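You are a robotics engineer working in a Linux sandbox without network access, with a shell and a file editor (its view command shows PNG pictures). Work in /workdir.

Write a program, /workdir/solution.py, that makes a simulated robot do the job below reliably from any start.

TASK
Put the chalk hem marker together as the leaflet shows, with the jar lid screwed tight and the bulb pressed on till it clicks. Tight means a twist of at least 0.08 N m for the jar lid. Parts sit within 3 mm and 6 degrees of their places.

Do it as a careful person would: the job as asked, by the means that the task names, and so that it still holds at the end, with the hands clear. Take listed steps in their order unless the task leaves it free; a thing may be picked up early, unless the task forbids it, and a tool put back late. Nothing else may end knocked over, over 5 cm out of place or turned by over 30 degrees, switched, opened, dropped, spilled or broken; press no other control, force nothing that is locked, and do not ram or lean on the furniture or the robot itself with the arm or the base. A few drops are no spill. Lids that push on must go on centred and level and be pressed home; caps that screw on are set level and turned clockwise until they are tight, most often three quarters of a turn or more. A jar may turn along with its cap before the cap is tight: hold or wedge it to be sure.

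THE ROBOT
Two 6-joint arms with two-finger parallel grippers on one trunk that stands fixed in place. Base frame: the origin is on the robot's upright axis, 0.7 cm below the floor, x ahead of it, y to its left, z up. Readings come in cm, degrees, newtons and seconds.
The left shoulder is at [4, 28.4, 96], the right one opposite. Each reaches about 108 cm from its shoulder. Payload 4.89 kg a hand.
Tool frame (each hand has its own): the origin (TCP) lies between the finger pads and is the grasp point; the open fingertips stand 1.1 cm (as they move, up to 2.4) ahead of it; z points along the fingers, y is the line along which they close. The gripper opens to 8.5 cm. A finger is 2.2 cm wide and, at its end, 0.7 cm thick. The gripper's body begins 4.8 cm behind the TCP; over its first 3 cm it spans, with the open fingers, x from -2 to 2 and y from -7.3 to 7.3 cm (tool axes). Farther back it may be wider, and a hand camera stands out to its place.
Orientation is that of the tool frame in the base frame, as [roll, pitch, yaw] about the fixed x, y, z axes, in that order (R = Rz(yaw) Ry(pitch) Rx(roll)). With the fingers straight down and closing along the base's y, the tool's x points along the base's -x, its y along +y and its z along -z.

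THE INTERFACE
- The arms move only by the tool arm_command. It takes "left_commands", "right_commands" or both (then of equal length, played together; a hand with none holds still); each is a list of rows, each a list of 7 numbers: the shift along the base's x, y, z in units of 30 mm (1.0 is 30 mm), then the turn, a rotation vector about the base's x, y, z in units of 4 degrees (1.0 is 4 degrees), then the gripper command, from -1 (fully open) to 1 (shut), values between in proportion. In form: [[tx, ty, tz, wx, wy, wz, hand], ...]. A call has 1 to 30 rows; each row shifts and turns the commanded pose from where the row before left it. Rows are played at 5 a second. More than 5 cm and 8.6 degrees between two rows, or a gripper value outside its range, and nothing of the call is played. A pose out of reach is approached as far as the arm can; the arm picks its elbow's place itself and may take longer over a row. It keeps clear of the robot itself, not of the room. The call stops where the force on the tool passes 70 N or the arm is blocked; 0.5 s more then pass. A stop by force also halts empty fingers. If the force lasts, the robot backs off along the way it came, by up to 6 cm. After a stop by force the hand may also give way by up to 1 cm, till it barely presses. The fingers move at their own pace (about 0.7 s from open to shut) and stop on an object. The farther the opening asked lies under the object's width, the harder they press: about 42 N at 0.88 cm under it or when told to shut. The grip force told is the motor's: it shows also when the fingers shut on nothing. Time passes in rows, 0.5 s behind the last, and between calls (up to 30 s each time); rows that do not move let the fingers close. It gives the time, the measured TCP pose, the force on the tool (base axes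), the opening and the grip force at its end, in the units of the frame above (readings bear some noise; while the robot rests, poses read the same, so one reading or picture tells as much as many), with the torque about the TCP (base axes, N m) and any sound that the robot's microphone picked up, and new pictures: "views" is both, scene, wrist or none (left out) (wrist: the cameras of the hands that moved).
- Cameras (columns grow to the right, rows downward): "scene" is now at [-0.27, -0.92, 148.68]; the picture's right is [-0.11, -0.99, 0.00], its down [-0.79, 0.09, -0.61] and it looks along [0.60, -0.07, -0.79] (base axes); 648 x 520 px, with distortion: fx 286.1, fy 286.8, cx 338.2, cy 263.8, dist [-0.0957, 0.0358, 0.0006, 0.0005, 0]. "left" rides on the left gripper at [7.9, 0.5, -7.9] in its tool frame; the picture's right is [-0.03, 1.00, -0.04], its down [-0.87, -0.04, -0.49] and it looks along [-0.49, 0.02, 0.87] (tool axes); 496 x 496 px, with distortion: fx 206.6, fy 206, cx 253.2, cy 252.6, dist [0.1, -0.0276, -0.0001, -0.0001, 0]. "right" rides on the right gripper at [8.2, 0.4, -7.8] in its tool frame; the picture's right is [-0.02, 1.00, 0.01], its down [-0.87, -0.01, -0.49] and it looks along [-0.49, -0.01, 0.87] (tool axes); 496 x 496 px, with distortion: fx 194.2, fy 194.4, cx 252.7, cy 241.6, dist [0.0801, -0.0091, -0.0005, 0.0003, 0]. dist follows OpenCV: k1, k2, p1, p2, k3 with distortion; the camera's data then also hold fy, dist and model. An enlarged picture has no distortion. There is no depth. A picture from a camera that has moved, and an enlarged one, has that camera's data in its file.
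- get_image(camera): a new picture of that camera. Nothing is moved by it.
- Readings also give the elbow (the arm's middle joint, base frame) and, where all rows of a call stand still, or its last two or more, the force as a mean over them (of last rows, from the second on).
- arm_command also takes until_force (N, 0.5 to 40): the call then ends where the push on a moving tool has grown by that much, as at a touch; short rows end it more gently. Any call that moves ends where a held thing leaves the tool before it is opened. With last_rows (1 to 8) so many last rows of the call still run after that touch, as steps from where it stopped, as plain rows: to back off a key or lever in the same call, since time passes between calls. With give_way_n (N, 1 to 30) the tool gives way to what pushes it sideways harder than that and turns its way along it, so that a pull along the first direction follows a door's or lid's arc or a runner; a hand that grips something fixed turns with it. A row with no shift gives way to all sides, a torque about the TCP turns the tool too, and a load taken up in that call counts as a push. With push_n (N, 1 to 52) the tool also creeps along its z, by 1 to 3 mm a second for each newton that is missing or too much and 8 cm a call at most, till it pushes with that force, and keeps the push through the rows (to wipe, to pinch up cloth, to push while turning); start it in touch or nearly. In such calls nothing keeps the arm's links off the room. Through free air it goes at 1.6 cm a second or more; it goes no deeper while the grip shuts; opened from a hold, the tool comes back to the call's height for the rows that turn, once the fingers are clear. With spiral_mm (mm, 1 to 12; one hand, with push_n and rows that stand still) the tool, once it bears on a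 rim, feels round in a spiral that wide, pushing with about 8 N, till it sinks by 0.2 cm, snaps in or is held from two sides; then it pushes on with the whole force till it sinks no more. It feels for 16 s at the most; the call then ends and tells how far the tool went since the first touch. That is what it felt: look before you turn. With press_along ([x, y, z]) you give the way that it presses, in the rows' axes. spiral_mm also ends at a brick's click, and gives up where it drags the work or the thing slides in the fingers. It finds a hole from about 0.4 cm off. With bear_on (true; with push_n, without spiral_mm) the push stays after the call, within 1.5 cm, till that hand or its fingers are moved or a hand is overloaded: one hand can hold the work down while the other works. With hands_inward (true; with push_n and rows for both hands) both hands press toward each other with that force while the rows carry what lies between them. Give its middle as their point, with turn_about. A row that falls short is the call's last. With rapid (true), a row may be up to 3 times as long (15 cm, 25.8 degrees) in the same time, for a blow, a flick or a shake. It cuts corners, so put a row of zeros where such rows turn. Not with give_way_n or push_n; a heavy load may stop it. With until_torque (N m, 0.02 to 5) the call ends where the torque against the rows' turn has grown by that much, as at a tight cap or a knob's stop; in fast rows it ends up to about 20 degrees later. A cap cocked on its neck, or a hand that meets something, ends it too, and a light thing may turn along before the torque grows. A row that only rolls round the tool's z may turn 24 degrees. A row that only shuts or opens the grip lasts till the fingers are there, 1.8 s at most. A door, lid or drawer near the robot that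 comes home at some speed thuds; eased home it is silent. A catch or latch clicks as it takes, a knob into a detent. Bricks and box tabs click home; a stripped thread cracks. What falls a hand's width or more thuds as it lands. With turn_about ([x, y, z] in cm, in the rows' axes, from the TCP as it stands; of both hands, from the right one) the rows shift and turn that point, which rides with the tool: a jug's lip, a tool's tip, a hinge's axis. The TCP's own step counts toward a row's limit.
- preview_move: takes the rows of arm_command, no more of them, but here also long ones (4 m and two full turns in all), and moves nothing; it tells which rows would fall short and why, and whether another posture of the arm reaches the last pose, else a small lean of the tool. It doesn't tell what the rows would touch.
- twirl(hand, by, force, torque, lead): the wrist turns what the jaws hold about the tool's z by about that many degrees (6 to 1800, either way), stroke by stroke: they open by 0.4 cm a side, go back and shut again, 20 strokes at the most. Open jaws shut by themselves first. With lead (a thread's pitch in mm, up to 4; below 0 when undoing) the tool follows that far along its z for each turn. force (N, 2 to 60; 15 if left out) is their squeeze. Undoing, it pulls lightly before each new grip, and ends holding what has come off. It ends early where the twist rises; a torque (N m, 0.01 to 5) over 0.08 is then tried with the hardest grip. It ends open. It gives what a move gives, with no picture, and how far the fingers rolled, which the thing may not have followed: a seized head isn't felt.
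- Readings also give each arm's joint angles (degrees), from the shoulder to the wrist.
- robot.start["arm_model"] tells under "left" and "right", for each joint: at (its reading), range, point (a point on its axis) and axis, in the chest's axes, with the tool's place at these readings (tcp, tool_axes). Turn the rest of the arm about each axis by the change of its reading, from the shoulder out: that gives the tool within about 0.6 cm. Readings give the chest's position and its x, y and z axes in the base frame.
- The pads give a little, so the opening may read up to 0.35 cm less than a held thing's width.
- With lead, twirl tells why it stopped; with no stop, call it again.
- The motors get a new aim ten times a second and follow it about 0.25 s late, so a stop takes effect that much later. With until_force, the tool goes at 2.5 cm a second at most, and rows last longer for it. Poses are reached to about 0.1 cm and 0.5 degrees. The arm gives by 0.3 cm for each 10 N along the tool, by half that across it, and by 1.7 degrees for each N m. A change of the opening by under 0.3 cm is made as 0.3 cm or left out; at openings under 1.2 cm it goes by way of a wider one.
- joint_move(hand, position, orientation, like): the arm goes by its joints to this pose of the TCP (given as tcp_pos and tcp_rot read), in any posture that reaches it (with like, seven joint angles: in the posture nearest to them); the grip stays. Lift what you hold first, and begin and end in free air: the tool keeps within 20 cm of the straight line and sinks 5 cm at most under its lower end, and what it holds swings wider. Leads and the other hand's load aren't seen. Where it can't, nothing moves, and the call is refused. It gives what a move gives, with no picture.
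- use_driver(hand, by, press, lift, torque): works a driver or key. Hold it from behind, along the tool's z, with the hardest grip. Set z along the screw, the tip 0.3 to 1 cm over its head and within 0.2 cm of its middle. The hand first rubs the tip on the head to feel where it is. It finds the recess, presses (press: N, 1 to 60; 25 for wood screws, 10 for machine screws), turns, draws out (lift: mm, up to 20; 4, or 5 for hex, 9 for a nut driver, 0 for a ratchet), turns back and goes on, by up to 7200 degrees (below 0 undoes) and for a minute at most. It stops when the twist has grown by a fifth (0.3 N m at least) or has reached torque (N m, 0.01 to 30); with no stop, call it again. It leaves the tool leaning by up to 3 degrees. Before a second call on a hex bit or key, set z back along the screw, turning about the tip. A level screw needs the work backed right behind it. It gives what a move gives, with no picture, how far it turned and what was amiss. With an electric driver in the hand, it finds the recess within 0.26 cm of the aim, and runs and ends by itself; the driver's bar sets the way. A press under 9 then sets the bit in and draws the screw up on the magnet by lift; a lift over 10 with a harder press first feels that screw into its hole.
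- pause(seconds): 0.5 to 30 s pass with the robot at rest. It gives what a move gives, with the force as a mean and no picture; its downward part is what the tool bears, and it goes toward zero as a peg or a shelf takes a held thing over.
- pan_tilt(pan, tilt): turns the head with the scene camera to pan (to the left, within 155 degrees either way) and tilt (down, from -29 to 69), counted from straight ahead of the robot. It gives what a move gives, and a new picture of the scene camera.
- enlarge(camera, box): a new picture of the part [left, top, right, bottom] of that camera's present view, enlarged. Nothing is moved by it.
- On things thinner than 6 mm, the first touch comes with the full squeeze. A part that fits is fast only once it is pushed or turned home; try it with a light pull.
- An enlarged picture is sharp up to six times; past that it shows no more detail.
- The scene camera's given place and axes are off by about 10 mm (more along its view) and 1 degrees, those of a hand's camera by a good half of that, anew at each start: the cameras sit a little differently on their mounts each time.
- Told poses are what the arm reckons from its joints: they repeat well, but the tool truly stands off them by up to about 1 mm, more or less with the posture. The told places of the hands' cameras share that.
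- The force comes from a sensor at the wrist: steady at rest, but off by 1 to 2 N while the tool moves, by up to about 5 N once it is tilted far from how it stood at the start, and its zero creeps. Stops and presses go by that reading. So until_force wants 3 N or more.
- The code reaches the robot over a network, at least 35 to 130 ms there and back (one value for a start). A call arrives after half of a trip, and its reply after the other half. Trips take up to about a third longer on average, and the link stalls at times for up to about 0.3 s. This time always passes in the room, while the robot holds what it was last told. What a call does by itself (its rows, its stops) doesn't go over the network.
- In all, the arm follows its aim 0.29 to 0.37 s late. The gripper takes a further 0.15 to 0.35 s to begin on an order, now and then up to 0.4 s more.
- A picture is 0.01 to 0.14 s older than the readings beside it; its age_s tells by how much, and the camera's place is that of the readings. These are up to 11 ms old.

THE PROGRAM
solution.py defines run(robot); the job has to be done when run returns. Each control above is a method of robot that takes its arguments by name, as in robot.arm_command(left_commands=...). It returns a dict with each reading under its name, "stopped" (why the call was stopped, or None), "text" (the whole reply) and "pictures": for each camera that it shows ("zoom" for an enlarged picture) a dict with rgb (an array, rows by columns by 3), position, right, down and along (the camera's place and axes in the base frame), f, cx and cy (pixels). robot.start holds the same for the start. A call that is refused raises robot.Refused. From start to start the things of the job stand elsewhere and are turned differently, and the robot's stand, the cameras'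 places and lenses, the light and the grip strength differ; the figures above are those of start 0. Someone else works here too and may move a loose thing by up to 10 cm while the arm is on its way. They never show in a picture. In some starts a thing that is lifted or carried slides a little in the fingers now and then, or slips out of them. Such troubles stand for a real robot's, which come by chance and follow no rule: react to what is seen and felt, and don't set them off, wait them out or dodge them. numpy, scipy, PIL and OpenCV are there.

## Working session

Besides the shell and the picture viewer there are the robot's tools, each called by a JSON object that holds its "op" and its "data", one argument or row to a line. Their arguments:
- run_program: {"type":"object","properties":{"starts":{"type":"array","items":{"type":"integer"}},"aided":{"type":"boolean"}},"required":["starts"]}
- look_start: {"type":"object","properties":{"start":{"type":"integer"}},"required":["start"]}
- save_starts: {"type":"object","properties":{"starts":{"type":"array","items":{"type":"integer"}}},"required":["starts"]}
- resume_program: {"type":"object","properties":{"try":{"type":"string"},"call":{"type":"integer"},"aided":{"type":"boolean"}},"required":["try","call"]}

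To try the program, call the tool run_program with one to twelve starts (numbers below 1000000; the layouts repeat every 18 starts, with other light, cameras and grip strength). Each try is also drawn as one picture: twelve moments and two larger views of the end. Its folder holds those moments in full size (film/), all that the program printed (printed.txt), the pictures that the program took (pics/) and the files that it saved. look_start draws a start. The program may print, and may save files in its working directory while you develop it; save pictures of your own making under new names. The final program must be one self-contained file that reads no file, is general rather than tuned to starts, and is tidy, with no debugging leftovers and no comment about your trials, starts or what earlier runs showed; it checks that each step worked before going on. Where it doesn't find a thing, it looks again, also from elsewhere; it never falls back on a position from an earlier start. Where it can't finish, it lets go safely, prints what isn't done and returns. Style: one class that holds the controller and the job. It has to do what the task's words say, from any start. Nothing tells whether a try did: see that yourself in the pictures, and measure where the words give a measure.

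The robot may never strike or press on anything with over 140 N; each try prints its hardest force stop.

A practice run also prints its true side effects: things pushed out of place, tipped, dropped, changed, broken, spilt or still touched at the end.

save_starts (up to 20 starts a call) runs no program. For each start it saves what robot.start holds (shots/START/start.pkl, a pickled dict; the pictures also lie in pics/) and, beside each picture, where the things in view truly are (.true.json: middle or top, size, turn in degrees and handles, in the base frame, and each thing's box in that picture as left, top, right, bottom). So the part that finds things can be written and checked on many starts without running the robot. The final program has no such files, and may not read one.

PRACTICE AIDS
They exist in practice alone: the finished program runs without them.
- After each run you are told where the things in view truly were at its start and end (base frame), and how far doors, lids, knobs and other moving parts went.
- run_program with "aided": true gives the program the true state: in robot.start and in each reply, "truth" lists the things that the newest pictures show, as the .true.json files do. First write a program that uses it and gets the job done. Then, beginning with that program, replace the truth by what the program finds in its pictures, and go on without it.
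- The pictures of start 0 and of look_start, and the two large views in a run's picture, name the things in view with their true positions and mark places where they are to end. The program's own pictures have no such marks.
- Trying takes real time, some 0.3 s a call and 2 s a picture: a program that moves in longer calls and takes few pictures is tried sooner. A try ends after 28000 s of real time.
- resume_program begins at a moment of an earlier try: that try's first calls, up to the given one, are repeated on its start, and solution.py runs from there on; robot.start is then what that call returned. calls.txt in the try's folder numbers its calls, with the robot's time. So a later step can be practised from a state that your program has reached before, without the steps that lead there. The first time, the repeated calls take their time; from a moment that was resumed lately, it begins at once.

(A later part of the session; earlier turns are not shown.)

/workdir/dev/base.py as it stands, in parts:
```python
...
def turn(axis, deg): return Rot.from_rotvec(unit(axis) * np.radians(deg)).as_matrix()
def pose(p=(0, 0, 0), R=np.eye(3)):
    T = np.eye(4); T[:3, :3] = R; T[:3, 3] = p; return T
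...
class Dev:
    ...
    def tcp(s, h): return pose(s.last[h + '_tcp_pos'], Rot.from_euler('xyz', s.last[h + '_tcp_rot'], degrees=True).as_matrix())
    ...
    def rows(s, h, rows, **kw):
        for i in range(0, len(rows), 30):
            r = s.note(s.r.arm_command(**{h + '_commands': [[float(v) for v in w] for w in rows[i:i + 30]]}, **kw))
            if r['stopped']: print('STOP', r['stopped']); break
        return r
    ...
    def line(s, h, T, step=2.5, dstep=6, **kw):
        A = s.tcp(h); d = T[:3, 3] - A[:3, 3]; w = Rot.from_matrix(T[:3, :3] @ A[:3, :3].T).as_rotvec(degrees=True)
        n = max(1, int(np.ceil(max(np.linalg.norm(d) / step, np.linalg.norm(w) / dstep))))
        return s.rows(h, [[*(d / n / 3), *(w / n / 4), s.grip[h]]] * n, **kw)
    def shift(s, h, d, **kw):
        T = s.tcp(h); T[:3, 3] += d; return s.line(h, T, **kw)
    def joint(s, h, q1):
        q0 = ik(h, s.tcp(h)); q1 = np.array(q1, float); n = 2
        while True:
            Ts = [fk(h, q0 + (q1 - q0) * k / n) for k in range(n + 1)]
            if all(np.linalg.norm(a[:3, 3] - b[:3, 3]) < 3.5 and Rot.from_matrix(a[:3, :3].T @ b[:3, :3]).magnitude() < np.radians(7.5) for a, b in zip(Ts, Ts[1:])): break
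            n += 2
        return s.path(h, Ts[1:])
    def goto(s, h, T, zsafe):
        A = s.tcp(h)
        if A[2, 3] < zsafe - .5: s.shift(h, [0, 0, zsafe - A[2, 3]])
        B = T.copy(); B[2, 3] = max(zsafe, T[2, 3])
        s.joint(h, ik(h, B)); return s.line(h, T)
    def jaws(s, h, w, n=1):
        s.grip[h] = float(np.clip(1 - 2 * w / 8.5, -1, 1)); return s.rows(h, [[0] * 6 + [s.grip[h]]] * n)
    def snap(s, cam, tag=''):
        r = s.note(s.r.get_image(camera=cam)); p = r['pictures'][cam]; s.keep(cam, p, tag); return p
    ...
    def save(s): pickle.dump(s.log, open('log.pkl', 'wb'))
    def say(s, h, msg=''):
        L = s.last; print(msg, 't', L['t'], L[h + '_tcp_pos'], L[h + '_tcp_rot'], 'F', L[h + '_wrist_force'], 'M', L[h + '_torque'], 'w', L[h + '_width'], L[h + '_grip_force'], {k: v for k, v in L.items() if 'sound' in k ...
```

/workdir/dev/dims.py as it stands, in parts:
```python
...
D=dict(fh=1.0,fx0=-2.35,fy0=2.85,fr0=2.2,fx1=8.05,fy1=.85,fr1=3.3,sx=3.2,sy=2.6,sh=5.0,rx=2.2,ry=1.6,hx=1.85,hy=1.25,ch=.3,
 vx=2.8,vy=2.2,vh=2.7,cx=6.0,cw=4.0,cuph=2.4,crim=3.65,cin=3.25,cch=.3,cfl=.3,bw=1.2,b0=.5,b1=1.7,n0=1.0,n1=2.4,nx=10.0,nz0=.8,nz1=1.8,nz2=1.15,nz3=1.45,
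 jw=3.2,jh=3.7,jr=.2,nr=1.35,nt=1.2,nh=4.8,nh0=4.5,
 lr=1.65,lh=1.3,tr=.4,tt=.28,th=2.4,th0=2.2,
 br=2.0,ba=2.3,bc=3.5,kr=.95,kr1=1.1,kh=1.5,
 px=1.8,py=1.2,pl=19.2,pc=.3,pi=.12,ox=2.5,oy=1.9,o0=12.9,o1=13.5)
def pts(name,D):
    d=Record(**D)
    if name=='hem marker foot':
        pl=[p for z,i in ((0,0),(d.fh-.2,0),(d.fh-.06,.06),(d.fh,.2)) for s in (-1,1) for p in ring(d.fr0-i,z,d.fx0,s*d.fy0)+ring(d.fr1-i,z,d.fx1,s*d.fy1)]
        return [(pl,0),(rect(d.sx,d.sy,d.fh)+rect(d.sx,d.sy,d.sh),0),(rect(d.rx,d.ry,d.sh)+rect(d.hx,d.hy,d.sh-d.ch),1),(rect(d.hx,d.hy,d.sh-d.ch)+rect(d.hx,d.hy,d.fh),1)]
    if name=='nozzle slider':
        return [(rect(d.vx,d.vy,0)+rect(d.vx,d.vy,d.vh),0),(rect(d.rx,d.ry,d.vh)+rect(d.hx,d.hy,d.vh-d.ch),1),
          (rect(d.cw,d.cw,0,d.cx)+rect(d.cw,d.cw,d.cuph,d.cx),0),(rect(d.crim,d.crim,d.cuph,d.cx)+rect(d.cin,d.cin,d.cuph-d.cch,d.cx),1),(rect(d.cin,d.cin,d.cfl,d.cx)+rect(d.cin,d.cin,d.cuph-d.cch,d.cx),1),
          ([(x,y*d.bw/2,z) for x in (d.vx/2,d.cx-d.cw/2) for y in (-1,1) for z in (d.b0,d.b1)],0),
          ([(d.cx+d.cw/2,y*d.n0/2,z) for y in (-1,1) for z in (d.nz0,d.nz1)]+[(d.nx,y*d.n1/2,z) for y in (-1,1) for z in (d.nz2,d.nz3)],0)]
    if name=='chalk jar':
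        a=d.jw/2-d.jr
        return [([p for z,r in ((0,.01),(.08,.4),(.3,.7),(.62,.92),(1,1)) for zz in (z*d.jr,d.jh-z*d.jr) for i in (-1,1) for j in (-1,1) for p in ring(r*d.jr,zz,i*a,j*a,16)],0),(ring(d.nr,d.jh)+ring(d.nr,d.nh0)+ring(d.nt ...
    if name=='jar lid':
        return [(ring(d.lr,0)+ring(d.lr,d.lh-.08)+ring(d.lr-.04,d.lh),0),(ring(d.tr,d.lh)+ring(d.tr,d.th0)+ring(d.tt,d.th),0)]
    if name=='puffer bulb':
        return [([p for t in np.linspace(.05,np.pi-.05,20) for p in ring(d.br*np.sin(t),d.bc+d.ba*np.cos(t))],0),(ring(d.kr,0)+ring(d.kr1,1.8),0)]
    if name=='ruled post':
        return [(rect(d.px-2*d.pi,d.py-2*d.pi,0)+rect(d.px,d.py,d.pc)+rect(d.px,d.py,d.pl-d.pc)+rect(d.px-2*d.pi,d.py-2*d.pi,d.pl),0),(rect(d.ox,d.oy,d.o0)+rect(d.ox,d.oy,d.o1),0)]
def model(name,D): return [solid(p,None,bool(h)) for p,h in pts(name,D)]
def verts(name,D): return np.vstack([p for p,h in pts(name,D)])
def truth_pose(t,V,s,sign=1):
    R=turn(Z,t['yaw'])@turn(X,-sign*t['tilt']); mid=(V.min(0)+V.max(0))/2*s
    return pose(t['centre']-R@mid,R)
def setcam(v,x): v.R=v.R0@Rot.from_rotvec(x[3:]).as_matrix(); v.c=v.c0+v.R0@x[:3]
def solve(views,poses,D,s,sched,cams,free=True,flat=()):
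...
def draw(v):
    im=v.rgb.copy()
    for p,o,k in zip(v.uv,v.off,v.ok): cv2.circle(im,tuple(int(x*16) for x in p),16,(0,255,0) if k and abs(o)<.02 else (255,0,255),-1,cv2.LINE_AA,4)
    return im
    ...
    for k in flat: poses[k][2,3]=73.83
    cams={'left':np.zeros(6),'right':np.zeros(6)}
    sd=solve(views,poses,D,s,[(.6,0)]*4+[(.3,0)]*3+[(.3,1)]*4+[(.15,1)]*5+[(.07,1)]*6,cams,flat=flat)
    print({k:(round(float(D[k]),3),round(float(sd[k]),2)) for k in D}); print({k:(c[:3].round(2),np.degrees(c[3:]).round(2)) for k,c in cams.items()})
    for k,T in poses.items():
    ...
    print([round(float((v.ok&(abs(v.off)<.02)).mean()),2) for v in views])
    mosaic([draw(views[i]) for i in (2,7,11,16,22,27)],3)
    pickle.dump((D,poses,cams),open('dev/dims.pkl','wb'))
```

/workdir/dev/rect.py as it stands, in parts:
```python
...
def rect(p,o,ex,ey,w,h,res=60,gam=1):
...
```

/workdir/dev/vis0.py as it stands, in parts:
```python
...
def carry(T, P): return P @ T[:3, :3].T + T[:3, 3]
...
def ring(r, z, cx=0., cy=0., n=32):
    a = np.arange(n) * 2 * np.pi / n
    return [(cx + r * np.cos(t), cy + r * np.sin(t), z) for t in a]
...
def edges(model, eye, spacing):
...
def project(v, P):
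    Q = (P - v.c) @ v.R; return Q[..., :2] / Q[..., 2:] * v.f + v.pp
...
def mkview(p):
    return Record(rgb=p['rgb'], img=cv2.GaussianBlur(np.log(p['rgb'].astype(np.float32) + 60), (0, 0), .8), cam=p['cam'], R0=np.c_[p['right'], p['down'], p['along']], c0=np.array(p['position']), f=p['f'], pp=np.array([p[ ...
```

View /tmp/a.png

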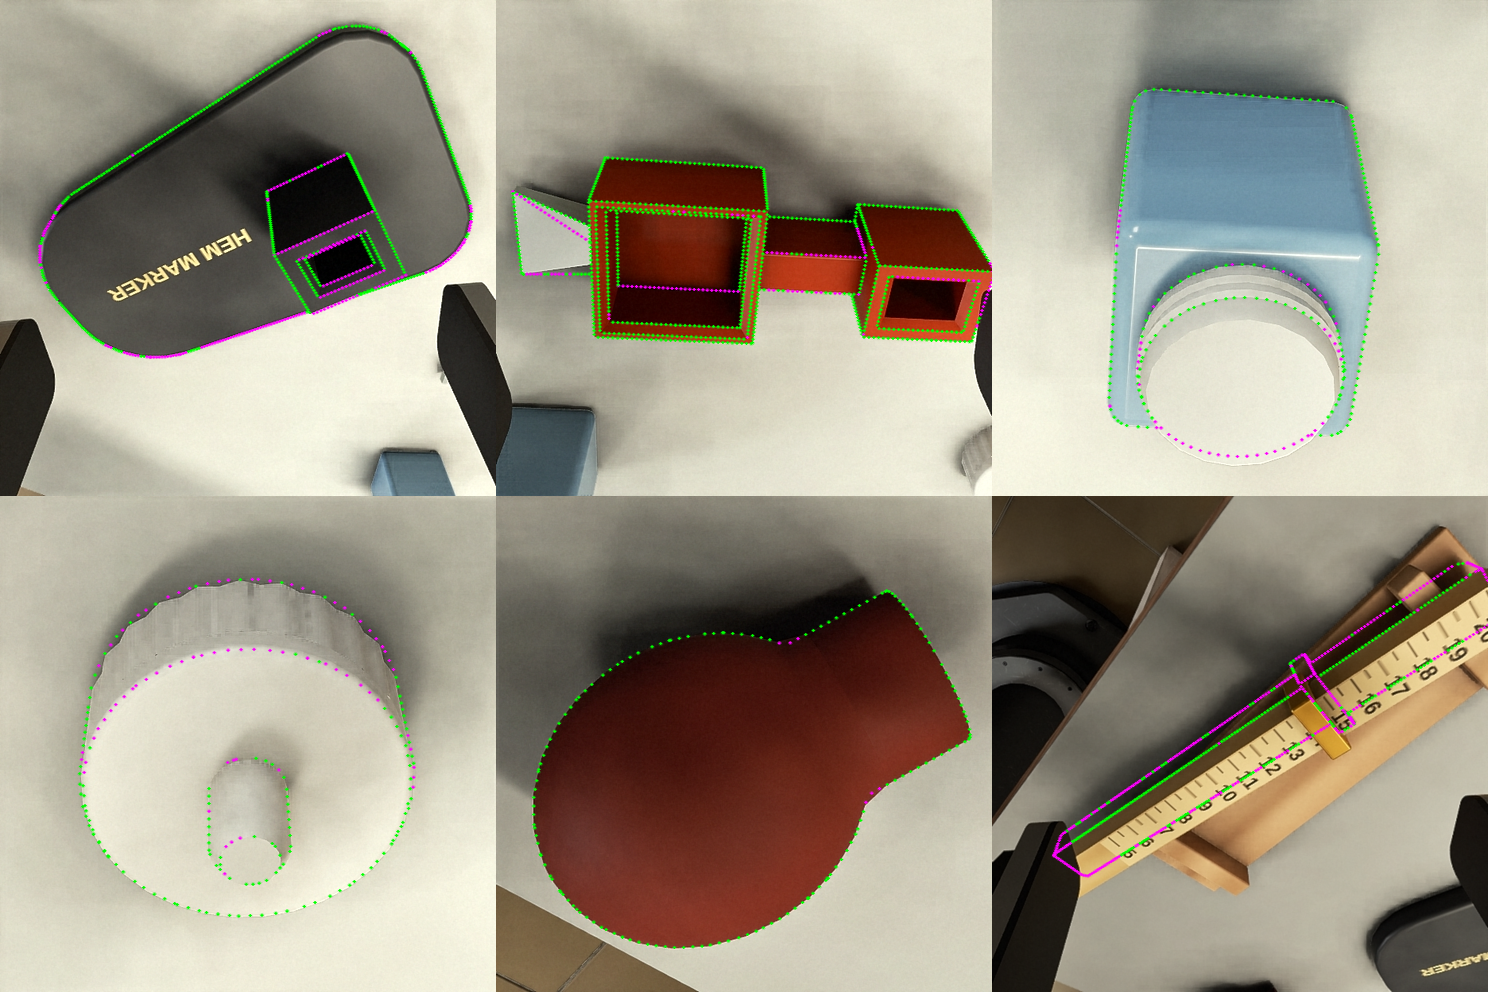

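```bash
cd /workdir && python3 - <<'EOF'
import re
s=open('dev/dims.py').read()
s=s.replace("def pts(name,D):","""D.update({'fh':1.2,'sx':3.1,'sy':2.54,'rx':2.14,'ry':1.56,'hx':1.76,'hy':1.18,'ch':.2,'vx':2.72,'vy':2.14,'cx':5.94,'cw':3.96,'cuph':2.1,'crim':3.67,'cin':3.29,'cch':.2,'cfl':.3,'bw':1.14,'b0':0.02,'n0':1.,'nz0':.45,'nz1':1.4,'nz2':.65,'nz3':.95,'nx':10.04,'n1':2.5,'jh':3.85,'jr':.3,'nr':1.24,'nt':1.13,'nh':4.8,'nh0':4.5,'tr':.38,'kr':1.15,'kr1':1.15,'bc':3.45,'px':1.72,'py':1.15,'fe':.2,'fb':.1})
OUT=[(-4.75,2.6),(-4.5,3.6),(-3.95,4.4),(-3.1,4.9),(-2.1,5.05),(7.9,4.1),(9.15,3.72),(10.2,2.95),(10.85,1.85),(11.1,.6)]
for k,(x,y) in enumerate(OUT): D[f'X{k}']=x; D[f'Y{k}']=y
def pts(name,D):""")
s=re.sub(r"pl=\[p for z,i.*\n","pl=[(D[f'X{k}']-i*np.cos(a),s*(D[f'Y{k}']-i*np.sin(a)),z) for z,i in ((0,d.fb),(d.fb,0),(d.fh-d.fe,0),(d.fh,d.fe)) for s in (-1,1) for k,a in enumerate(np.radians([180,157,134,111,88,85,64,43,21,0]))]\n",s)
s=s.replace("(ring(d.nr,d.jh)+ring(d.nr,d.nh0)+ring(d.nt,d.nh),0)","(ring(d.nt,d.nh-.01)+ring(d.nt,d.nh),0)")
s=s.replace("    sd=solve(","""    A=[];b=[]
    for v in views:
        if v.cam!='left': continue
        setcam(v,cams['left']);T=poses[v.tag];i,j,t=edges(model(v.tag,D),carry(np.linalg.inv(T),v.c)/s,.2);W=verts(v.tag,D);P=carry(T,s*(W[i]*(1-t)+W[j]*t));uv=project(v,P)
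        d=project(v,P+.001*(W[j]-W[i])@T[:3,:3].T)-uv; ph=np.arctan2(d[:,1],d[:,0])+np.pi/2
        im=cv2.GaussianBlur(v.img,(0,0),1.5);gx=cv2.Sobel(im,-1,1,0);gy=cv2.Sobel(im,-1,0,1);m=(gx**2+gy**2).sum(2)+.05
        C=np.pad(np.dstack([(gx**2-gy**2).sum(2)/m,(2*gx*gy).sum(2)/m]),((50,50),(50,50),(0,0)));acc=0
        for (x,y),a in zip(uv.round().astype(int),ph):
            if 0<=x<496 and 0<=y<496: acc=acc+C[y:y+101,x:x+101]@[np.cos(2*a),np.sin(2*a)]
        sh=np.array(np.unravel_index(acc.argmax(),acc.shape))[::-1]-50;Q=((P-v.c)@v.R).mean(0)
        A+=[[-1,0,Q[0]/Q[2]],[0,-1,Q[1]/Q[2]]];b+=list(sh*Q[2]/v.f)
    cams['left'][:3]=np.linalg.lstsq(np.array(A),np.array(b))[0];print(cams,np.round(b,2))
    sd=solve(""").replace("[(.6,0)]*4+[(.3,0)]*3+[(.3,1)]*4","[(.5,0)]*4+[(.25,0)]*3+[(.2,1)]*4").replace("cams={'left':np.zeros(6),'right':np.zeros(6)}","cams={'left':np.zeros(6),'right':np.array([.05,-.33,.4,-.005,0,.003])}").replace("(2,7,11,16,22,27)],3)","(2,7,11,26,28,27)],3)").replace("{k:(round(float(D[k]),3),round(float(sd[k]),2)) for k in D}","' '.join(f'{k}={D[k]:.3f}' for k in D if sd[k]<.15)")
open('dev/dims.py','w').write(s)
EOF
python3 dev/dims.py
```

```text
{'left': array([-0.39347413, -0.73230951, -1.45555141,  0.        ,  0.        ,
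        0.        ]), 'right': array([ 0.05 , -0.33 ,  0.4  , -0.005,  0.   ,  0.003])} [ 1.2   1.42 -0.16  0.35 -0.38  0.72  0.23  0.43  0.31  0.8 ]
fh=1.187 sx=3.089 sy=2.538 sh=5.008 rx=2.139 ry=1.561 hx=1.747 hy=1.181 ch=0.195 vx=2.721 vy=2.143 vh=2.686 cx=5.935 cw=3.963 cuph=2.106 crim=3.674 cin=3.284 cch=0.192 cfl=0.582 bw=1.134 b0=0.052 b1=1.687 n0=0.994 n1=2.497 nx=10.041 nz0=0.478 nz1=1.060 nz2=0.669 nz3=0.693 jw=3.209 jh=3.842 jr=0.291 nt=1.116 nh=4.807 lr=1.648 lh=1.294 tr=0.380 tt=0.278 th=2.386 th0=2.179 br=2.009 ba=2.300 bc=3.444 kr=1.151 kr1=1.152 px=1.708 py=1.245 pl=19.351 pi=-0.045 ox=2.667 oy=2.212 o0=12.832 o1=13.624 fe=0.155 fb=0.120 X0=-4.740 Y0=2.710 X1=-4.601 Y1=3.525 X2=-3.995 Y2=4.411 X3=-3.077 Y3=4.929 X4=-2.191 Y4=4.980 X5=7.993 Y5=4.047 X6=9.140 Y6=3.749 X7=10.214 Y7=2.894 X8=10.811 Y8=1.787 X9=10.948 Y9=0.637
{'left': (array([-0.03, -0.93, -0.66]), array([ 0.33, -0.47, -1.12])), 'right': (array([ 0.06, -0.3 ,  0.39]), array([-0.23,  0.03,  0.16]))}
nozzle slider [69.23 10.49 75.19] [69.2, 10.5, 75.2] [11.6   4.03  2.73] [11.6, 4.0, 2.7] 0.0
puffer bulb [39.32 13.24 75.69] [39.3, 13.2, 75.7] [4.07 4.07 5.84] [4.1, 4.1, 5.8] 75.7
jar lid [77.75  0.42 75.05] [77.7, 0.4, 75.0] [3.35 3.35 2.43] [3.3, 3.3, 2.4] 0.0
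hem marker foot [54.79 19.67 76.37] [54.8, 19.6, 76.4] [15.95 10.13  5.09] [16.1, 10.3, 5.1] 0.1
chalk jar [62.13  2.91 76.27] [62.1, 2.9, 76.3] [3.26 3.26 4.89] [3.3, 3.3, 4.9] 0.0
ruled post [40.46 32.81 75.12] [40.5, 32.8, 76.0] [ 2.71  2.25 19.68] [2.5, 2.0, 19.5] 89.8
[0.75, 0.81, 0.61, 0.76, 0.76, 0.76, 0.96, 0.9, 0.83, 0.88, 0.4, 0.68, 0.74, 0.85, 0.87, 0.66, 0.65, 0.73, 0.64, 0.69, 0.83, 0.98, 0.97, 0.95, 0.95, 0.11, 0.62, 0.45, 0.33, 0.54]
```

View /tmp/a.png

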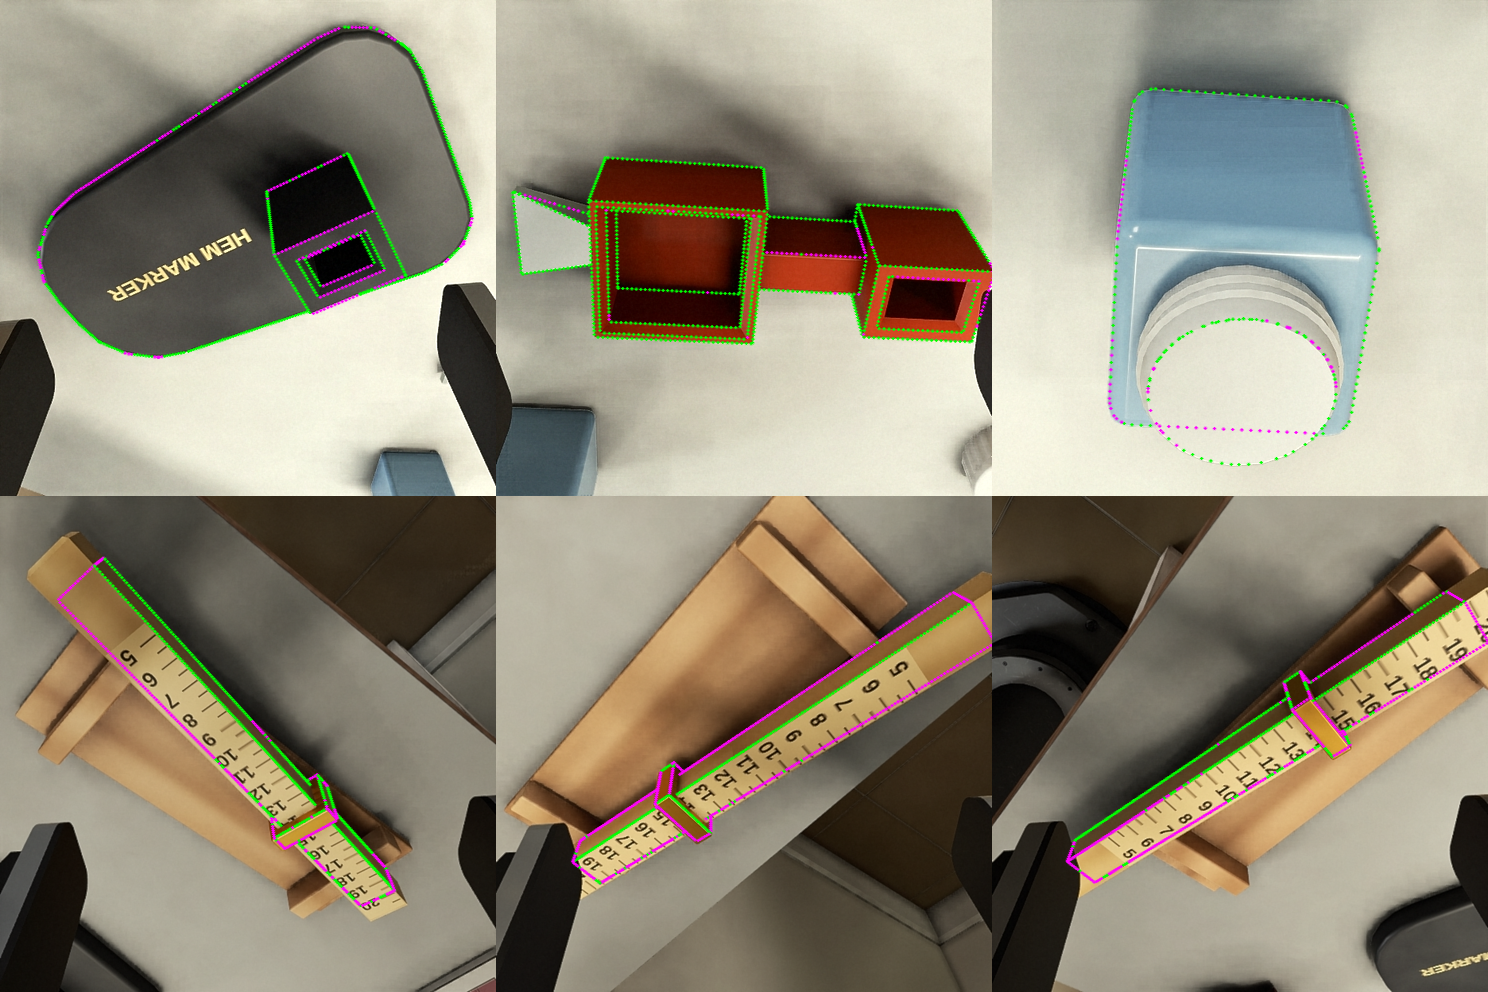

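```bash
cd /workdir && cat > dev/dims2.py <<'EOF'
from dims import *
import dims
L=pickle.load(open('runs/004_start1/log.pkl','rb')); tr=L[-1]['truth']; s=1.017
n='ruled post'; views=[mkview(p) for p in L if 'box' in p and p['tag']==n]; best=None
for z in (.4,.8,1.2,1.6):
  for y in (-.8,-.3,.2):
    D=dict(dims.D); poses={n:truth_pose(tr[n],verts(n,D),s)}; cams={'left':np.array([0,y,z,0,0,0.])}
    sd=solve(views,poses,D,s,[(.4,0)]*4+[(.2,0)]*3+[(.2,1)]*4+[(.07,1)]*4,cams)
    q=np.mean([(v.ok&(abs(v.off)<.02)).mean() for v in views])
    if best is None or q>best[0]: best=(q,D,poses,cams,sd,[draw(v) for v in views[1:4]])
q,D,poses,cams,sd,ims=best
print(q,cams,' '.join(f'{k}={D[k]:.3f}' for k in D if sd[k]<.15),carry(poses[n],np.array([0,0,9.6*s])))
import rect as RR
t=tr['post rest'];R=turn(Z,t['yaw']);o=np.array([*t['centre'][:2],73.83])
def cp(v):
    setcam(v,cams['left']);p=dict(v.p);p.update(position=v.c,right=v.R[:,0],down=v.R[:,1],along=v.R[:,2]);return p
a=np.hstack(ims);b=np.hstack([RR.rect(cp(views[3]),o+Z*h,R[:,1],-R[:,0],20,8,37.2) for h in (.4,1.6)])
cv2.imwrite('/tmp/a.png',np.vstack([a,b])[...,::-1])
EOF
python3 dev/dims2.py
```

```text
0.7209592012012628 {'left': array([0.10090101, 0.1623178 , 0.2948415 , 0.00204242, 0.00234695,
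       0.00269032])} px=1.725 py=1.155 pl=19.095 pc=0.177 pi=0.103 ox=2.471 oy=1.853 o0=12.856 o1=13.445 [40.58707889 32.88183812 77.07622831]
```

View /tmp/a.png

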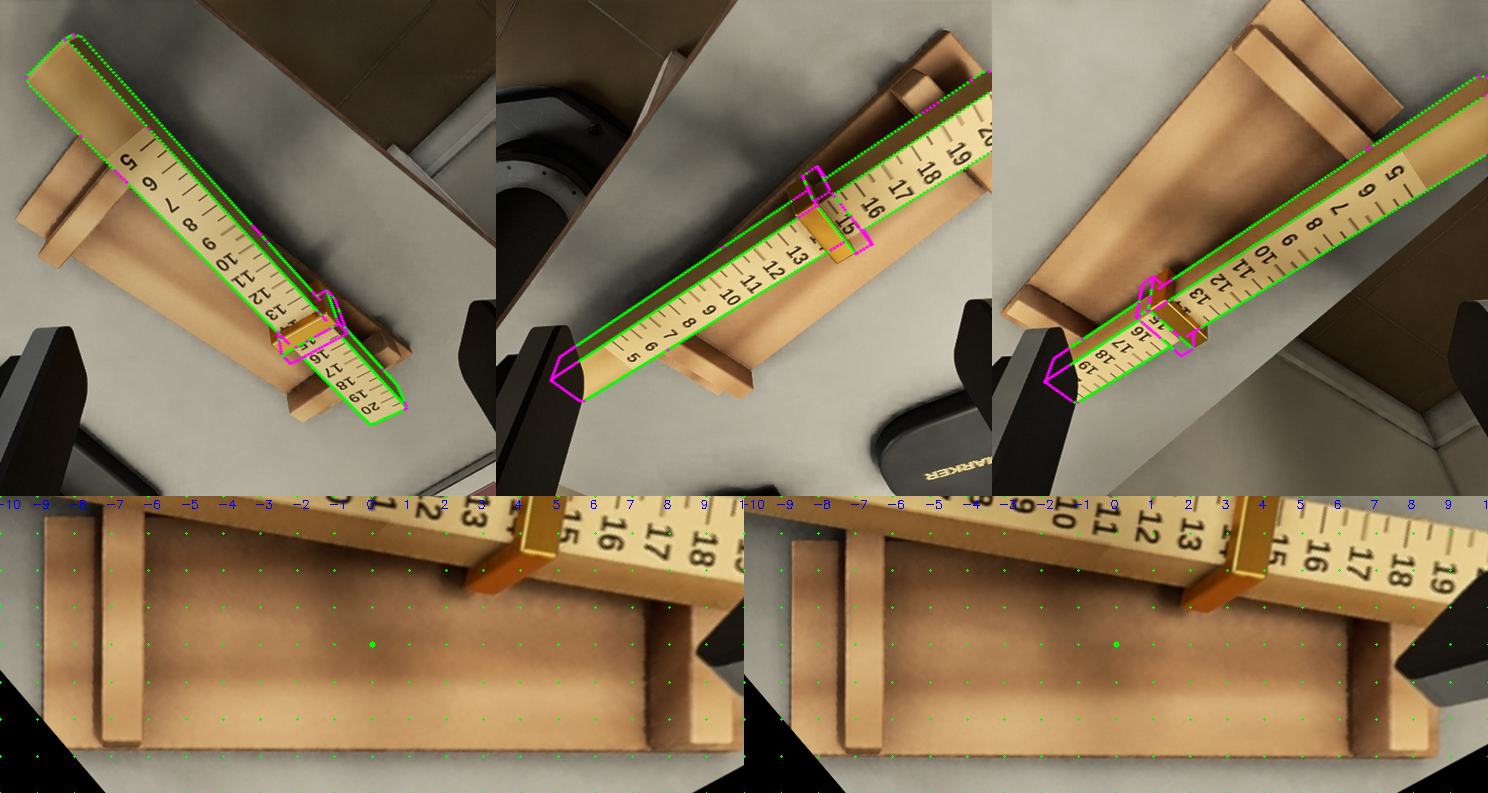

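```bash
cd /workdir && cat > dev/e2.py <<'EOF'
S = 1.017; Z0 = 73.83
def flat(t, mid):
    R = turn(Z, t['yaw']); return pose(np.array(t['centre']) - R @ np.array(mid) * S, R)
def tool(p, z, x): return pose(p, np.c_[x, np.cross(z, x), z])
def up(T, h): return pose(T[:3, 3] + h * Z, T[:3, :3])
def back(T, h): return T @ pose([0, 0, -h])
def extra(d):
    std = ('t:', 'left_', 'right_', 'chest', 'head', 'left joints', 'right joints')
    print('    ', [l for l in d.last['text'].split('\n') if not l.startswith(std)], d.last['stopped'])
def pick(d, h, T, w, zs=Z0 + 33):
    d.jaws(h, w + 2); d.goto(h, back(T, 5), zs); d.line(h, T, step=1); d.line(h, T); d.say(h, 'at'); d.jaws(h, 0, 2); d.say(h, 'shut'); extra(d)
    d.shift(h, 4 * Z, step=1); d.snap(h, 'held')
def tr(d, *names):
    d.snap('scene')
    for n in names: print('   T', {k: v for k, v in d.truth[n].items() if k != 'size'})
def sink(d, h, depth, n=4):
    d.shift(h, -depth * Z, step=.25, until_force=5); d.say(h, 'down'); extra(d)
def run(robot):
    d = Dev(robot); h = 'left'
    d.joint('right', [-30, 0, 100, 100, 90, 0])
    F = flat(d.truth['hem marker foot'], [3.1, 0, 2.5]); F[2, 3] = Z0
    t = d.truth['ruled post']; R = turn(Z, t['yaw']) @ turn(X, -90); P = pose(t['centre'] - R[:, 2] * 9.55 * S, R)
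    b = np.radians(45); z = np.array([0, np.sin(b), -np.cos(b)]); x = np.array([0, -np.cos(b), -np.sin(b)])
    G = tool(np.array([0, 0, 9.]) - 1.7 * z, z, x)
    pick(d, h, P @ G, 1.8)
    T = F @ pose([0, 0, 5.01 * S]) @ G
    d.goto(h, up(T, 1), Z0 + 30); d.line(h, up(T, .5)); d.snap(h, 'over'); tr(d, 'ruled post'); d.say(h, 'over')
    sink(d, h, 5)
    d.rows(h, [[0] * 6 + [1]] * 10, push_n=15, press_along=[0, 0, -1]); d.say(h, 'push'); extra(d)
    d.rows(h, [[0] * 6 + [1]] * 10, push_n=35, press_along=[0, 0, -1]); d.say(h, 'push'); extra(d)
    d.jaws(h, 4.5); d.line(h, back(d.tcp(h), 6)); tr(d, 'ruled post', 'hem marker foot')
    d.shift(h, 15 * Z)
    SL = flat(d.truth['nozzle slider'], [4.34, 0, 1.343]); SL[2, 3] = Z0
    G = tool([5.93 * S, 0, 2.7], -Z, -X)
    pick(d, h, SL @ G, 4.0)
    T = F @ pose([0, 0, 20.3 * S]) @ G
    d.goto(h, up(T, 1), Z0 + 33); d.line(h, up(T, .5)); d.snap(h, 'over'); tr(d, 'nozzle slider'); d.say(h, 'over')
    sink(d, h, 7.5)
    d.rows(h, [[0] * 6 + [1]] * 10, push_n=10, spiral_mm=4); d.say(h, 'push'); extra(d)
    d.snap(h); tr(d, 'nozzle slider', 'ruled post', 'hem marker foot')
    d.save()
EOF
cat dev/base.py dev/e2.py > solution.py
```

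```text
(no output)
```

{"op": "run_program", "data": {
  "starts": [1],
  "aided": true
}}

```text
start 1: the program ran to its end; ended at 88 s after 42 calls; force stops 0; side effects: hem slider is still touched; picture: runs/005_start1/film.png
truly, at the start (base frame, cm): hem marker foot middle [54.8, 19.6, 76.4], turned -157.0 degrees; ruled post middle [40.5, 32.8, 76.0], turned -56.0 degrees; nozzle slider middle [69.2, 10.5, 75.2], turned 171.0 degrees; chalk jar middle [62.1, 2.9, 76.3], turned -100.0 degrees; jar lid middle [77.7, 0.4, 75.0], turned -146.0 degrees; puffer bulb middle [39.3, 13.2, 75.7], turned 19.0 degrees; leaflet middle [78.1, 38.1, 87.5], turned -43.0 degrees; black crepe swatch middle [76.1, -13.9, 75.5], turned -69.0 degrees; grey wool swatch middle [80.8, -21.1, 75.5], turned -69.0 degrees; post rest middle [43.0, 31.9, 74.6], turned -46.0 degrees; card rest middle [86.3, -14.6, 74.6], turned -69.0 degrees; green satin swatch middle [89.2, -9.0, 75.5], turned -69.0 degrees
truly, at the end (base frame, cm): hem marker foot middle [54.6, 20.1, 76.4], turned -154.0 degrees; ruled post middle [40.7, 32.4, 76.0], turned -54.0 degrees; nozzle slider middle [53.7, 19.2, 80.8], turned -157.0 degrees; chalk jar middle [62.1, 2.9, 76.3], turned -100.0 degrees; jar lid middle [77.7, 0.4, 75.0], turned -146.0 degrees; puffer bulb middle [39.3, 13.2, 75.7], turned 19.0 degrees; post rest middle [43.0, 31.9, 74.6], turned -46.0 degrees; leaflet middle [78.1, 38.1, 87.5], turned -43.0 degrees; black crepe swatch middle [76.1, -13.9, 75.5], turned -69.0 degrees
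at t 14.3 [40.86, 33.06, 77.15] [179.7, -44.5, -146.3] F [-0.7, -0.9, -0.1] M [0.12, -0.04, -0.06] w 3.8 0.1 {}
shut t 16.0 [40.86, 33.05, 77.15] [179.7, -44.5, -146.2] F [-1.0, -0.8, -0.2] M [0.1, -0.06, -0.05] w 1.76 43.2 {}
     [] None
STOP stopped in row 4 (left hand): the held thing left the tool; the commanded pose is now the measured one
   T {'name': 'ruled post', 'centre': [40.7, 32.4, 76.0], 'yaw': -54.0, 'tilt': 90, 'foot_top_z': [75.0, 77.0]}
over t 27.7 [57.23, 21.93, 89.65] [-179.9, 44.6, 113.5] F [-0.9, -1.9, 0.8] M [0.26, -0.05, 0.18] w 0.0 34.2 {}
down t 32.5 [57.22, 21.92, 84.66] [-179.9, 44.6, 113.4] F [-0.7, -1.7, 1.0] M [0.25, -0.03, 0.15] w 0.0 34.3 {}
     [] None
push t 35.2 [57.21, 21.9, 81.04] [-179.9, 44.6, 113.4] F [-0.8, -1.6, 0.9] M [0.25, -0.01, 0.15] w 0.0 34.2 {}
     [] None
push t 37.9 [57.3, 21.77, 80.62] [179.8, 45.9, 113.0] F [-3.2, -9.2, 36.4] M [-0.16, 0.04, 0.24] w 0.0 32.1 {}
     [] None
   T {'name': 'ruled post', 'centre': [40.7, 32.4, 76.0], 'yaw': -54.0, 'tilt': 90, 'foot_top_z': [75.0, 77.0]}
   T {'name': 'hem marker foot', 'centre': [54.6, 20.1, 76.4], 'yaw': -154.0, 'tilt': 0, 'foot_top_z': [73.8, 78.9]}
at t 57.1 [67.6, 10.75, 76.52] [-179.9, -0.2, -9.3] F [-0.2, -0.2, 0.6] M [0.03, 0.0, -0.02] w 6.0 0.1 {}
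shut t 59.4 [67.6, 10.75, 76.53] [-180.0, -0.2, -9.3] F [0.3, -0.2, 0.5] M [0.05, 0.06, -0.03] w 4.04 42.0 {}
     [] None
   T {'name': 'nozzle slider', 'centre': [53.6, 19.1, 96.3], 'yaw': -157.0, 'tilt': 0, 'foot_top_z': [94.9, 97.7]}
over t 68.0 [52.14, 18.42, 97.64] [-179.6, 0.1, 22.8] F [0.0, 0.3, 0.3] M [-0.03, 0.0, 0.0] w 4.04 42.7 {}
down t 74.8 [52.16, 18.44, 90.13] [-179.6, 0.1, 22.8] F [0.0, 0.1, 0.1] M [0.0, 0.01, -0.01] w 4.04 42.6 {}
     [] None
push t 87.5 [52.2, 18.5, 82.12] [-179.6, 0.1, 22.8] F [0.2, 0.2, 0.5] M [-0.01, 0.03, -0.01] w 4.04 42.9 {}
     [] None
   T {'name': 'nozzle slider', 'centre': [53.7, 19.2, 80.8], 'yaw': -157.0, 'tilt': 1, 'foot_top_z': [79.4, 82.2]}
   T {'name': 'ruled post', 'centre': [40.7, 32.4, 76.0], 'yaw': -54.0, 'tilt': 90, 'foot_top_z': [75.0, 77.0]}
   T {'name': 'hem marker foot', 'centre': [54.6, 20.1, 76.4], 'yaw': -154.0, 'tilt': 0, 'foot_top_z': [73.8, 78.9]}
```

```bash
cd /workdir && python3 - <<'EOF'
s=open('dev/e2.py').read()
s=s[:s.index('def run')]
s=s.replace("d.shift(h, 4 * Z, step=1); d.snap(h, 'held')","d.shift(h, 8 * Z, step=1); d.rows(h, [[0]*6+[1]]*3); d.snap(h, 'held'); return d.last[h+'_width'] > .5")
s+='''
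def still(d, h, n=10, **kw):
    d.rows(h, [[0] * 6 + [d.grip[h]]] * n, **kw); d.say(h, 'push %s' % kw); extra(d)
def run(robot):
    d = Dev(robot); h = 'left'
    d.joint('right', [-30, 0, 100, 100, 90, 0]); tr(d)
    F = flat(d.truth['hem marker foot'], [3.1, 0, 2.5]); F[2, 3] = Z0
    b = np.radians(45); z = np.array([0, np.sin(b), -np.cos(b)]); x = np.array([0, -np.cos(b), -np.sin(b)])
    G = tool(np.array([0, 0, 9.]) - 1.7 * z, z, x)
    for k in range(3):
        t = d.truth['ruled post']; R = turn(Z, t['yaw']) @ turn(X, -90); P = pose(t['centre'] - R[:, 2] * 9.55 * S, R)
        if pick(d, h, P @ G, 1.8): break
    else: return
    T = F @ pose([0, 0, 5.01 * S]) @ G
    d.goto(h, up(T, 1), Z0 + 30); d.line(h, up(T, .5)); d.snap(h, 'over'); tr(d, 'ruled post'); d.say(h, 'over')
    sink(d, h, 5)
    still(d, h, push_n=15, press_along=[0, 0, -1]); still(d, h, push_n=30, press_along=[0, 0, -1])
    d.jaws(h, 4.5); d.line(h, back(d.tcp(h), 6)); tr(d, 'ruled post', 'hem marker foot')
    d.shift(h, 15 * Z)
    G = tool([5.93 * S, 0, 2.7], -Z, -X)
    for k in range(3):
        SL = flat(d.truth['nozzle slider'], [4.34, 0, 1.343]); SL[2, 3] = Z0
        if pick(d, h, SL @ G, 4.0): break
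    else: return
    T = F @ pose([0, 0, 20.3 * S]) @ G
    d.goto(h, up(T, 1), Z0 + 33); d.line(h, up(T, .5)); d.snap(h, 'over'); tr(d, 'nozzle slider'); d.say(h, 'over')
    sink(d, h, 7.5)
    still(d, h, push_n=10)
    d.snap(h); tr(d, 'nozzle slider', 'ruled post', 'hem marker foot')
    d.save()
'''
open('dev/e2.py','w').write(s)
EOF
cat dev/base.py dev/e2.py > solution.py
```

```text
(no output)
```

{"op": "run_program", "data": {
  "starts": [1,19],
  "aided": true
}}

```text
start 1: the program ran to its end; ended at 108 s after 57 calls; force stops 0; side effects: hem slider is still touched; picture: runs/006_start1/film.png
truly, at the start (base frame, cm): hem marker foot middle [54.8, 19.6, 76.4], turned -157.0 degrees; ruled post middle [40.5, 32.8, 76.0], turned -56.0 degrees; nozzle slider middle [69.2, 10.5, 75.2], turned 171.0 degrees; chalk jar middle [62.1, 2.9, 76.3], turned -100.0 degrees; jar lid middle [77.7, 0.4, 75.0], turned -146.0 degrees; puffer bulb middle [39.3, 13.2, 75.7], turned 19.0 degrees; leaflet middle [78.1, 38.1, 87.5], turned -43.0 degrees; black crepe swatch middle [76.1, -13.9, 75.5], turned -69.0 degrees; grey wool swatch middle [80.8, -21.1, 75.5], turned -69.0 degrees; post rest middle [43.0, 31.9, 74.6], turned -46.0 degrees; card rest middle [86.3, -14.6, 74.6], turned -69.0 degrees; green satin swatch middle [89.2, -9.0, 75.5], turned -69.0 degrees
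truly, at the end (base frame, cm): hem marker foot middle [54.8, 19.6, 76.4], turned -157.0 degrees; ruled post middle [57.7, 20.9, 84.7], turned -157.0 degrees; nozzle slider middle [53.8, 19.2, 93.9], turned -157.0 degrees; chalk jar middle [62.1, 2.9, 76.3], turned -100.0 degrees; jar lid middle [77.7, 0.4, 75.0], turned -146.0 degrees; puffer bulb middle [39.3, 13.2, 75.7], turned 19.0 degrees; post rest middle [42.9, 31.9, 74.6], turned -46.0 degrees; leaflet middle [78.1, 38.1, 87.5], turned -43.0 degrees
"] stopped in row 20 (left hand): the force on the tool changed by as much as was asked; the commanded pose now lies on the row's line, as far along as the tool got
push {'push_n': 15, 'press_along': [0, 0, -1]} t 37.0 [57.28, 21.99, 85.29] [179.9, 45.0, 112.9] F [-2.5, -1.5, 14.5] M [0.1, 0.07, 0.15] w 1.76 43.0 {}
     [] None
push {'push_n': 30, 'press_along': [0, 0, -1]} t 39.6 [57.27, 22.03, 85.27] [179.7, 45.6, 112.7] F [-4.3, -2.8, 30.6] M [-0.13, 0.06, 0.12] w 1.76 43.0 {}
     [] None
   T {'name': 'ruled post', 'centre': [57.7, 20.9, 84.8], 'yaw': -157.0, 'tilt': 0, 'foot_top_z': [75.0, 94.5]}
   T {'name': 'hem marker foot', 'centre': [54.8, 19.6, 76.4], 'yaw': -157.0, 'tilt': 0, 'foot_top_z': [73.8, 78.9]}
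at t 57.1 [67.66, 10.71, 76.53] [-179.6, 0.1, -8.9] F [0.3, 0.2, 0.3] M [-0.02, 0.05, -0.01] w 6.04 0.0 {}
shut t 58.8 [67.63, 10.69, 76.53] [-179.7, 0.3, -8.9] F [0.7, 0.4, 0.1] M [-0.05, 0.08, 0.01] w 0.0 31.8 {}
     [] None
at t 82.7 [71.63, 18.83, 76.59] [179.8, 0.0, -24.6] F [-0.2, 0.3, 0.5] M [-0.04, -0.03, -0.01] w 6.0 0.1 {}
shut t 84.4 [71.63, 18.83, 76.61] [179.8, 0.0, -24.6] F [-0.1, 0.3, 0.8] M [-0.04, 0.0, -0.01] w 4.08 42.4 {}
     [] None
   T {'name': 'nozzle slider', 'centre': [53.6, 19.2, 96.0], 'yaw': -157.0, 'tilt': 3, 'foot_top_z': [94.3, 97.7]}
over t 102.7 [52.12, 18.53, 97.63] [179.9, -0.1, 22.7] F [0.0, 0.3, 0.0] M [-0.06, 0.01, -0.01] w 4.04 42.4 {}
STOP stopped in row 8 (left hand): the force on the tool changed by as much as was asked; the commanded pose now lies on the row's line, as far along as the tool got
down t 105.0 [52.23, 18.5, 96.35] [179.9, -1.0, 22.7] F [1.4, 0.7, -1.2] M [0.08, -0.28, 0.0] w 4.04 43.0 {}
     ["stopped in row 8 (left hand): the force on the tool changed by as much as was asked; the commanded pose now lies on the row's line, as far along as the tool got"] stopped in row 8 (left hand): the force on the tool changed by as much as was asked; the commanded pose now lies on the row's line, as far along as the tool got
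push {'push_n': 10} t 107.6 [52.23, 18.54, 95.48] [179.9, -1.0, 22.7] F [1.0, 0.6, 5.8] M [0.16, -0.44, 0.0] w 4.04 42.7 {}
     [] None
   T {'name': 'nozzle slider', 'centre': [53.8, 19.2, 93.9], 'yaw': -157.0, 'tilt': 2, 'foot_top_z': [92.4, 95.5]}
   T {'name': 'ruled post', 'centre': [57.7, 20.9, 84.7], 'yaw': -157.0, 'tilt': 1, 'foot_top_z': [75.0, 94.5]}
   T {'name': 'hem marker foot', 'centre': [54.8, 19.6, 76.4], 'yaw': -157.0, 'tilt': 0, 'foot_top_z': [73.8, 78.9]}

start 19: the program ran to its end; ended at 78 s after 45 calls; force stops 0; side effects: hem slider is still touched; picture: runs/006_start19/film.png
truly, at the start (base frame, cm): hem marker foot middle [54.8, 19.6, 76.4], turned -157.0 degrees; ruled post middle [40.5, 32.8, 76.0], turned -56.0 degrees; nozzle slider middle [69.2, 10.5, 75.2], turned 171.0 degrees; chalk jar middle [62.1, 2.9, 76.3], turned -100.0 degrees; jar lid middle [77.7, 0.4, 75.0], turned -146.0 degrees; puffer bulb middle [39.3, 13.2, 75.7], turned 19.0 degrees; post rest middle [43.0, 31.9, 74.6], turned -46.0 degrees; black crepe swatch middle [76.1, -13.9, 75.5], turned -69.0 degrees; leaflet middle [78.1, 38.1, 87.5], turned -43.0 degrees; grey wool swatch middle [80.8, -21.1, 75.5], turned -69.0 degrees; card rest middle [86.3, -14.6, 74.6], turned -69.0 degrees; green satin swatch middle [89.2, -9.0, 75.5], turned -69.0 degrees; red satin swatch middle [93.9, -16.1, 75.5], turned -69.0 degrees
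truly, at the end (base frame, cm): hem marker foot middle [54.8, 19.6, 76.4], turned -157.0 degrees; ruled post middle [57.7, 20.9, 84.7], turned -157.0 degrees; nozzle slider middle [53.7, 19.1, 89.5], turned -157.0 degrees; chalk jar middle [62.1, 2.9, 76.3], turned -100.0 degrees; jar lid middle [77.7, 0.4, 75.0], turned -146.0 degrees; puffer bulb middle [39.3, 13.2, 75.7], turned 19.0 degrees; post rest middle [42.9, 31.9, 74.6], turned -46.0 degrees; leaflet middle [78.1, 38.1, 87.5], turned -43.0 degrees; black crepe swatch middle [76.1, -13.9, 75.5], turned -69.0 degrees
 [1.5, -0.9, -2.2] M [-0.09, 0.1, -0.14] w 1.76 44.0 {}
     ["stopped in row 5 (left hand): the force on the tool changed by as much as was asked; the commanded pose now lies on the row's line, as far along as the tool got"] stopped in row 5 (left hand): the force on the tool changed by as much as was asked; the commanded pose now lies on the row's line, as far along as the tool got
push {'push_n': 15, 'press_along': [0, 0, -1]} t 35.2 [57.26, 21.99, 85.29] [-179.7, 45.7, 113.2] F [-1.2, -1.1, 15.3] M [-0.15, 0.16, -0.13] w 1.76 44.3 {}
     [] None
push {'push_n': 30, 'press_along': [0, 0, -1]} t 37.9 [57.24, 21.96, 85.24] [-179.9, 46.3, 113.0] F [-2.3, -2.4, 28.8] M [-0.4, 0.12, -0.16] w 1.76 44.0 {}
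     [] None
   T {'name': 'ruled post', 'centre': [57.7, 20.8, 84.8], 'yaw': -157.0, 'tilt': 0, 'foot_top_z': [75.0, 94.5]}
   T {'name': 'hem marker foot', 'centre': [54.8, 19.6, 76.4], 'yaw': -157.0, 'tilt': 0, 'foot_top_z': [73.8, 78.9]}
at t 56.1 [67.53, 10.77, 76.48] [-180.0, 0.0, -9.3] F [0.2, -0.1, 0.5] M [0.03, 0.04, 0.01] w 6.05 0.1 {}
shut t 58.3 [67.54, 10.78, 76.48] [-180.0, 0.0, -9.3] F [0.0, 0.0, 0.1] M [0.02, 0.02, 0.02] w 4.05 43.7 {}
     [] None
   T {'name': 'nozzle slider', 'centre': [53.7, 19.1, 96.4], 'yaw': -157.0, 'tilt': 0, 'foot_top_z': [95.0, 97.8]}
over t 68.8 [52.11, 18.47, 97.74] [179.8, 0.1, 23.0] F [-0.3, -0.6, 0.0] M [0.09, -0.05, 0.0] w 4.05 43.3 {}
STOP stopped in row 30 (left hand): the force on the tool changed by as much as was asked; the commanded pose now lies on the row's line, as far along as the tool got
down t 75.6 [52.15, 18.46, 90.85] [179.8, -0.1, 23.0] F [-0.5, -0.6, 2.4] M [0.13, -0.12, 0.02] w 4.05 43.4 {}
     ["stopped in row 30 (left hand): the force on the tool changed by as much as was asked; the commanded pose now lies on the row's line, as far along as the tool got"] stopped in row 30 (left hand): the force on the tool changed by as much as was asked; the commanded pose now lies on the row's line, as far along as the tool got
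push {'push_n': 10} t 78.3 [52.11, 18.47, 90.77] [180.0, -0.7, 23.1] F [-2.8, -0.7, 9.4] M [0.23, -0.27, 0.04] w 4.05 44.0 {}
     [] None
   T {'name': 'nozzle slider', 'centre': [53.7, 19.1, 89.5], 'yaw': -157.0, 'tilt': 1, 'foot_top_z': [88.0, 90.9]}
   T {'name': 'ruled post', 'centre': [57.7, 20.9, 84.7], 'yaw': -157.0, 'tilt': 0, 'foot_top_z': [75.0, 94.5]}
   T {'name': 'hem marker foot', 'centre': [54.8, 19.6, 76.4], 'yaw': -157.0, 'tilt': 0, 'foot_top_z': [73.8, 78.9]}
```

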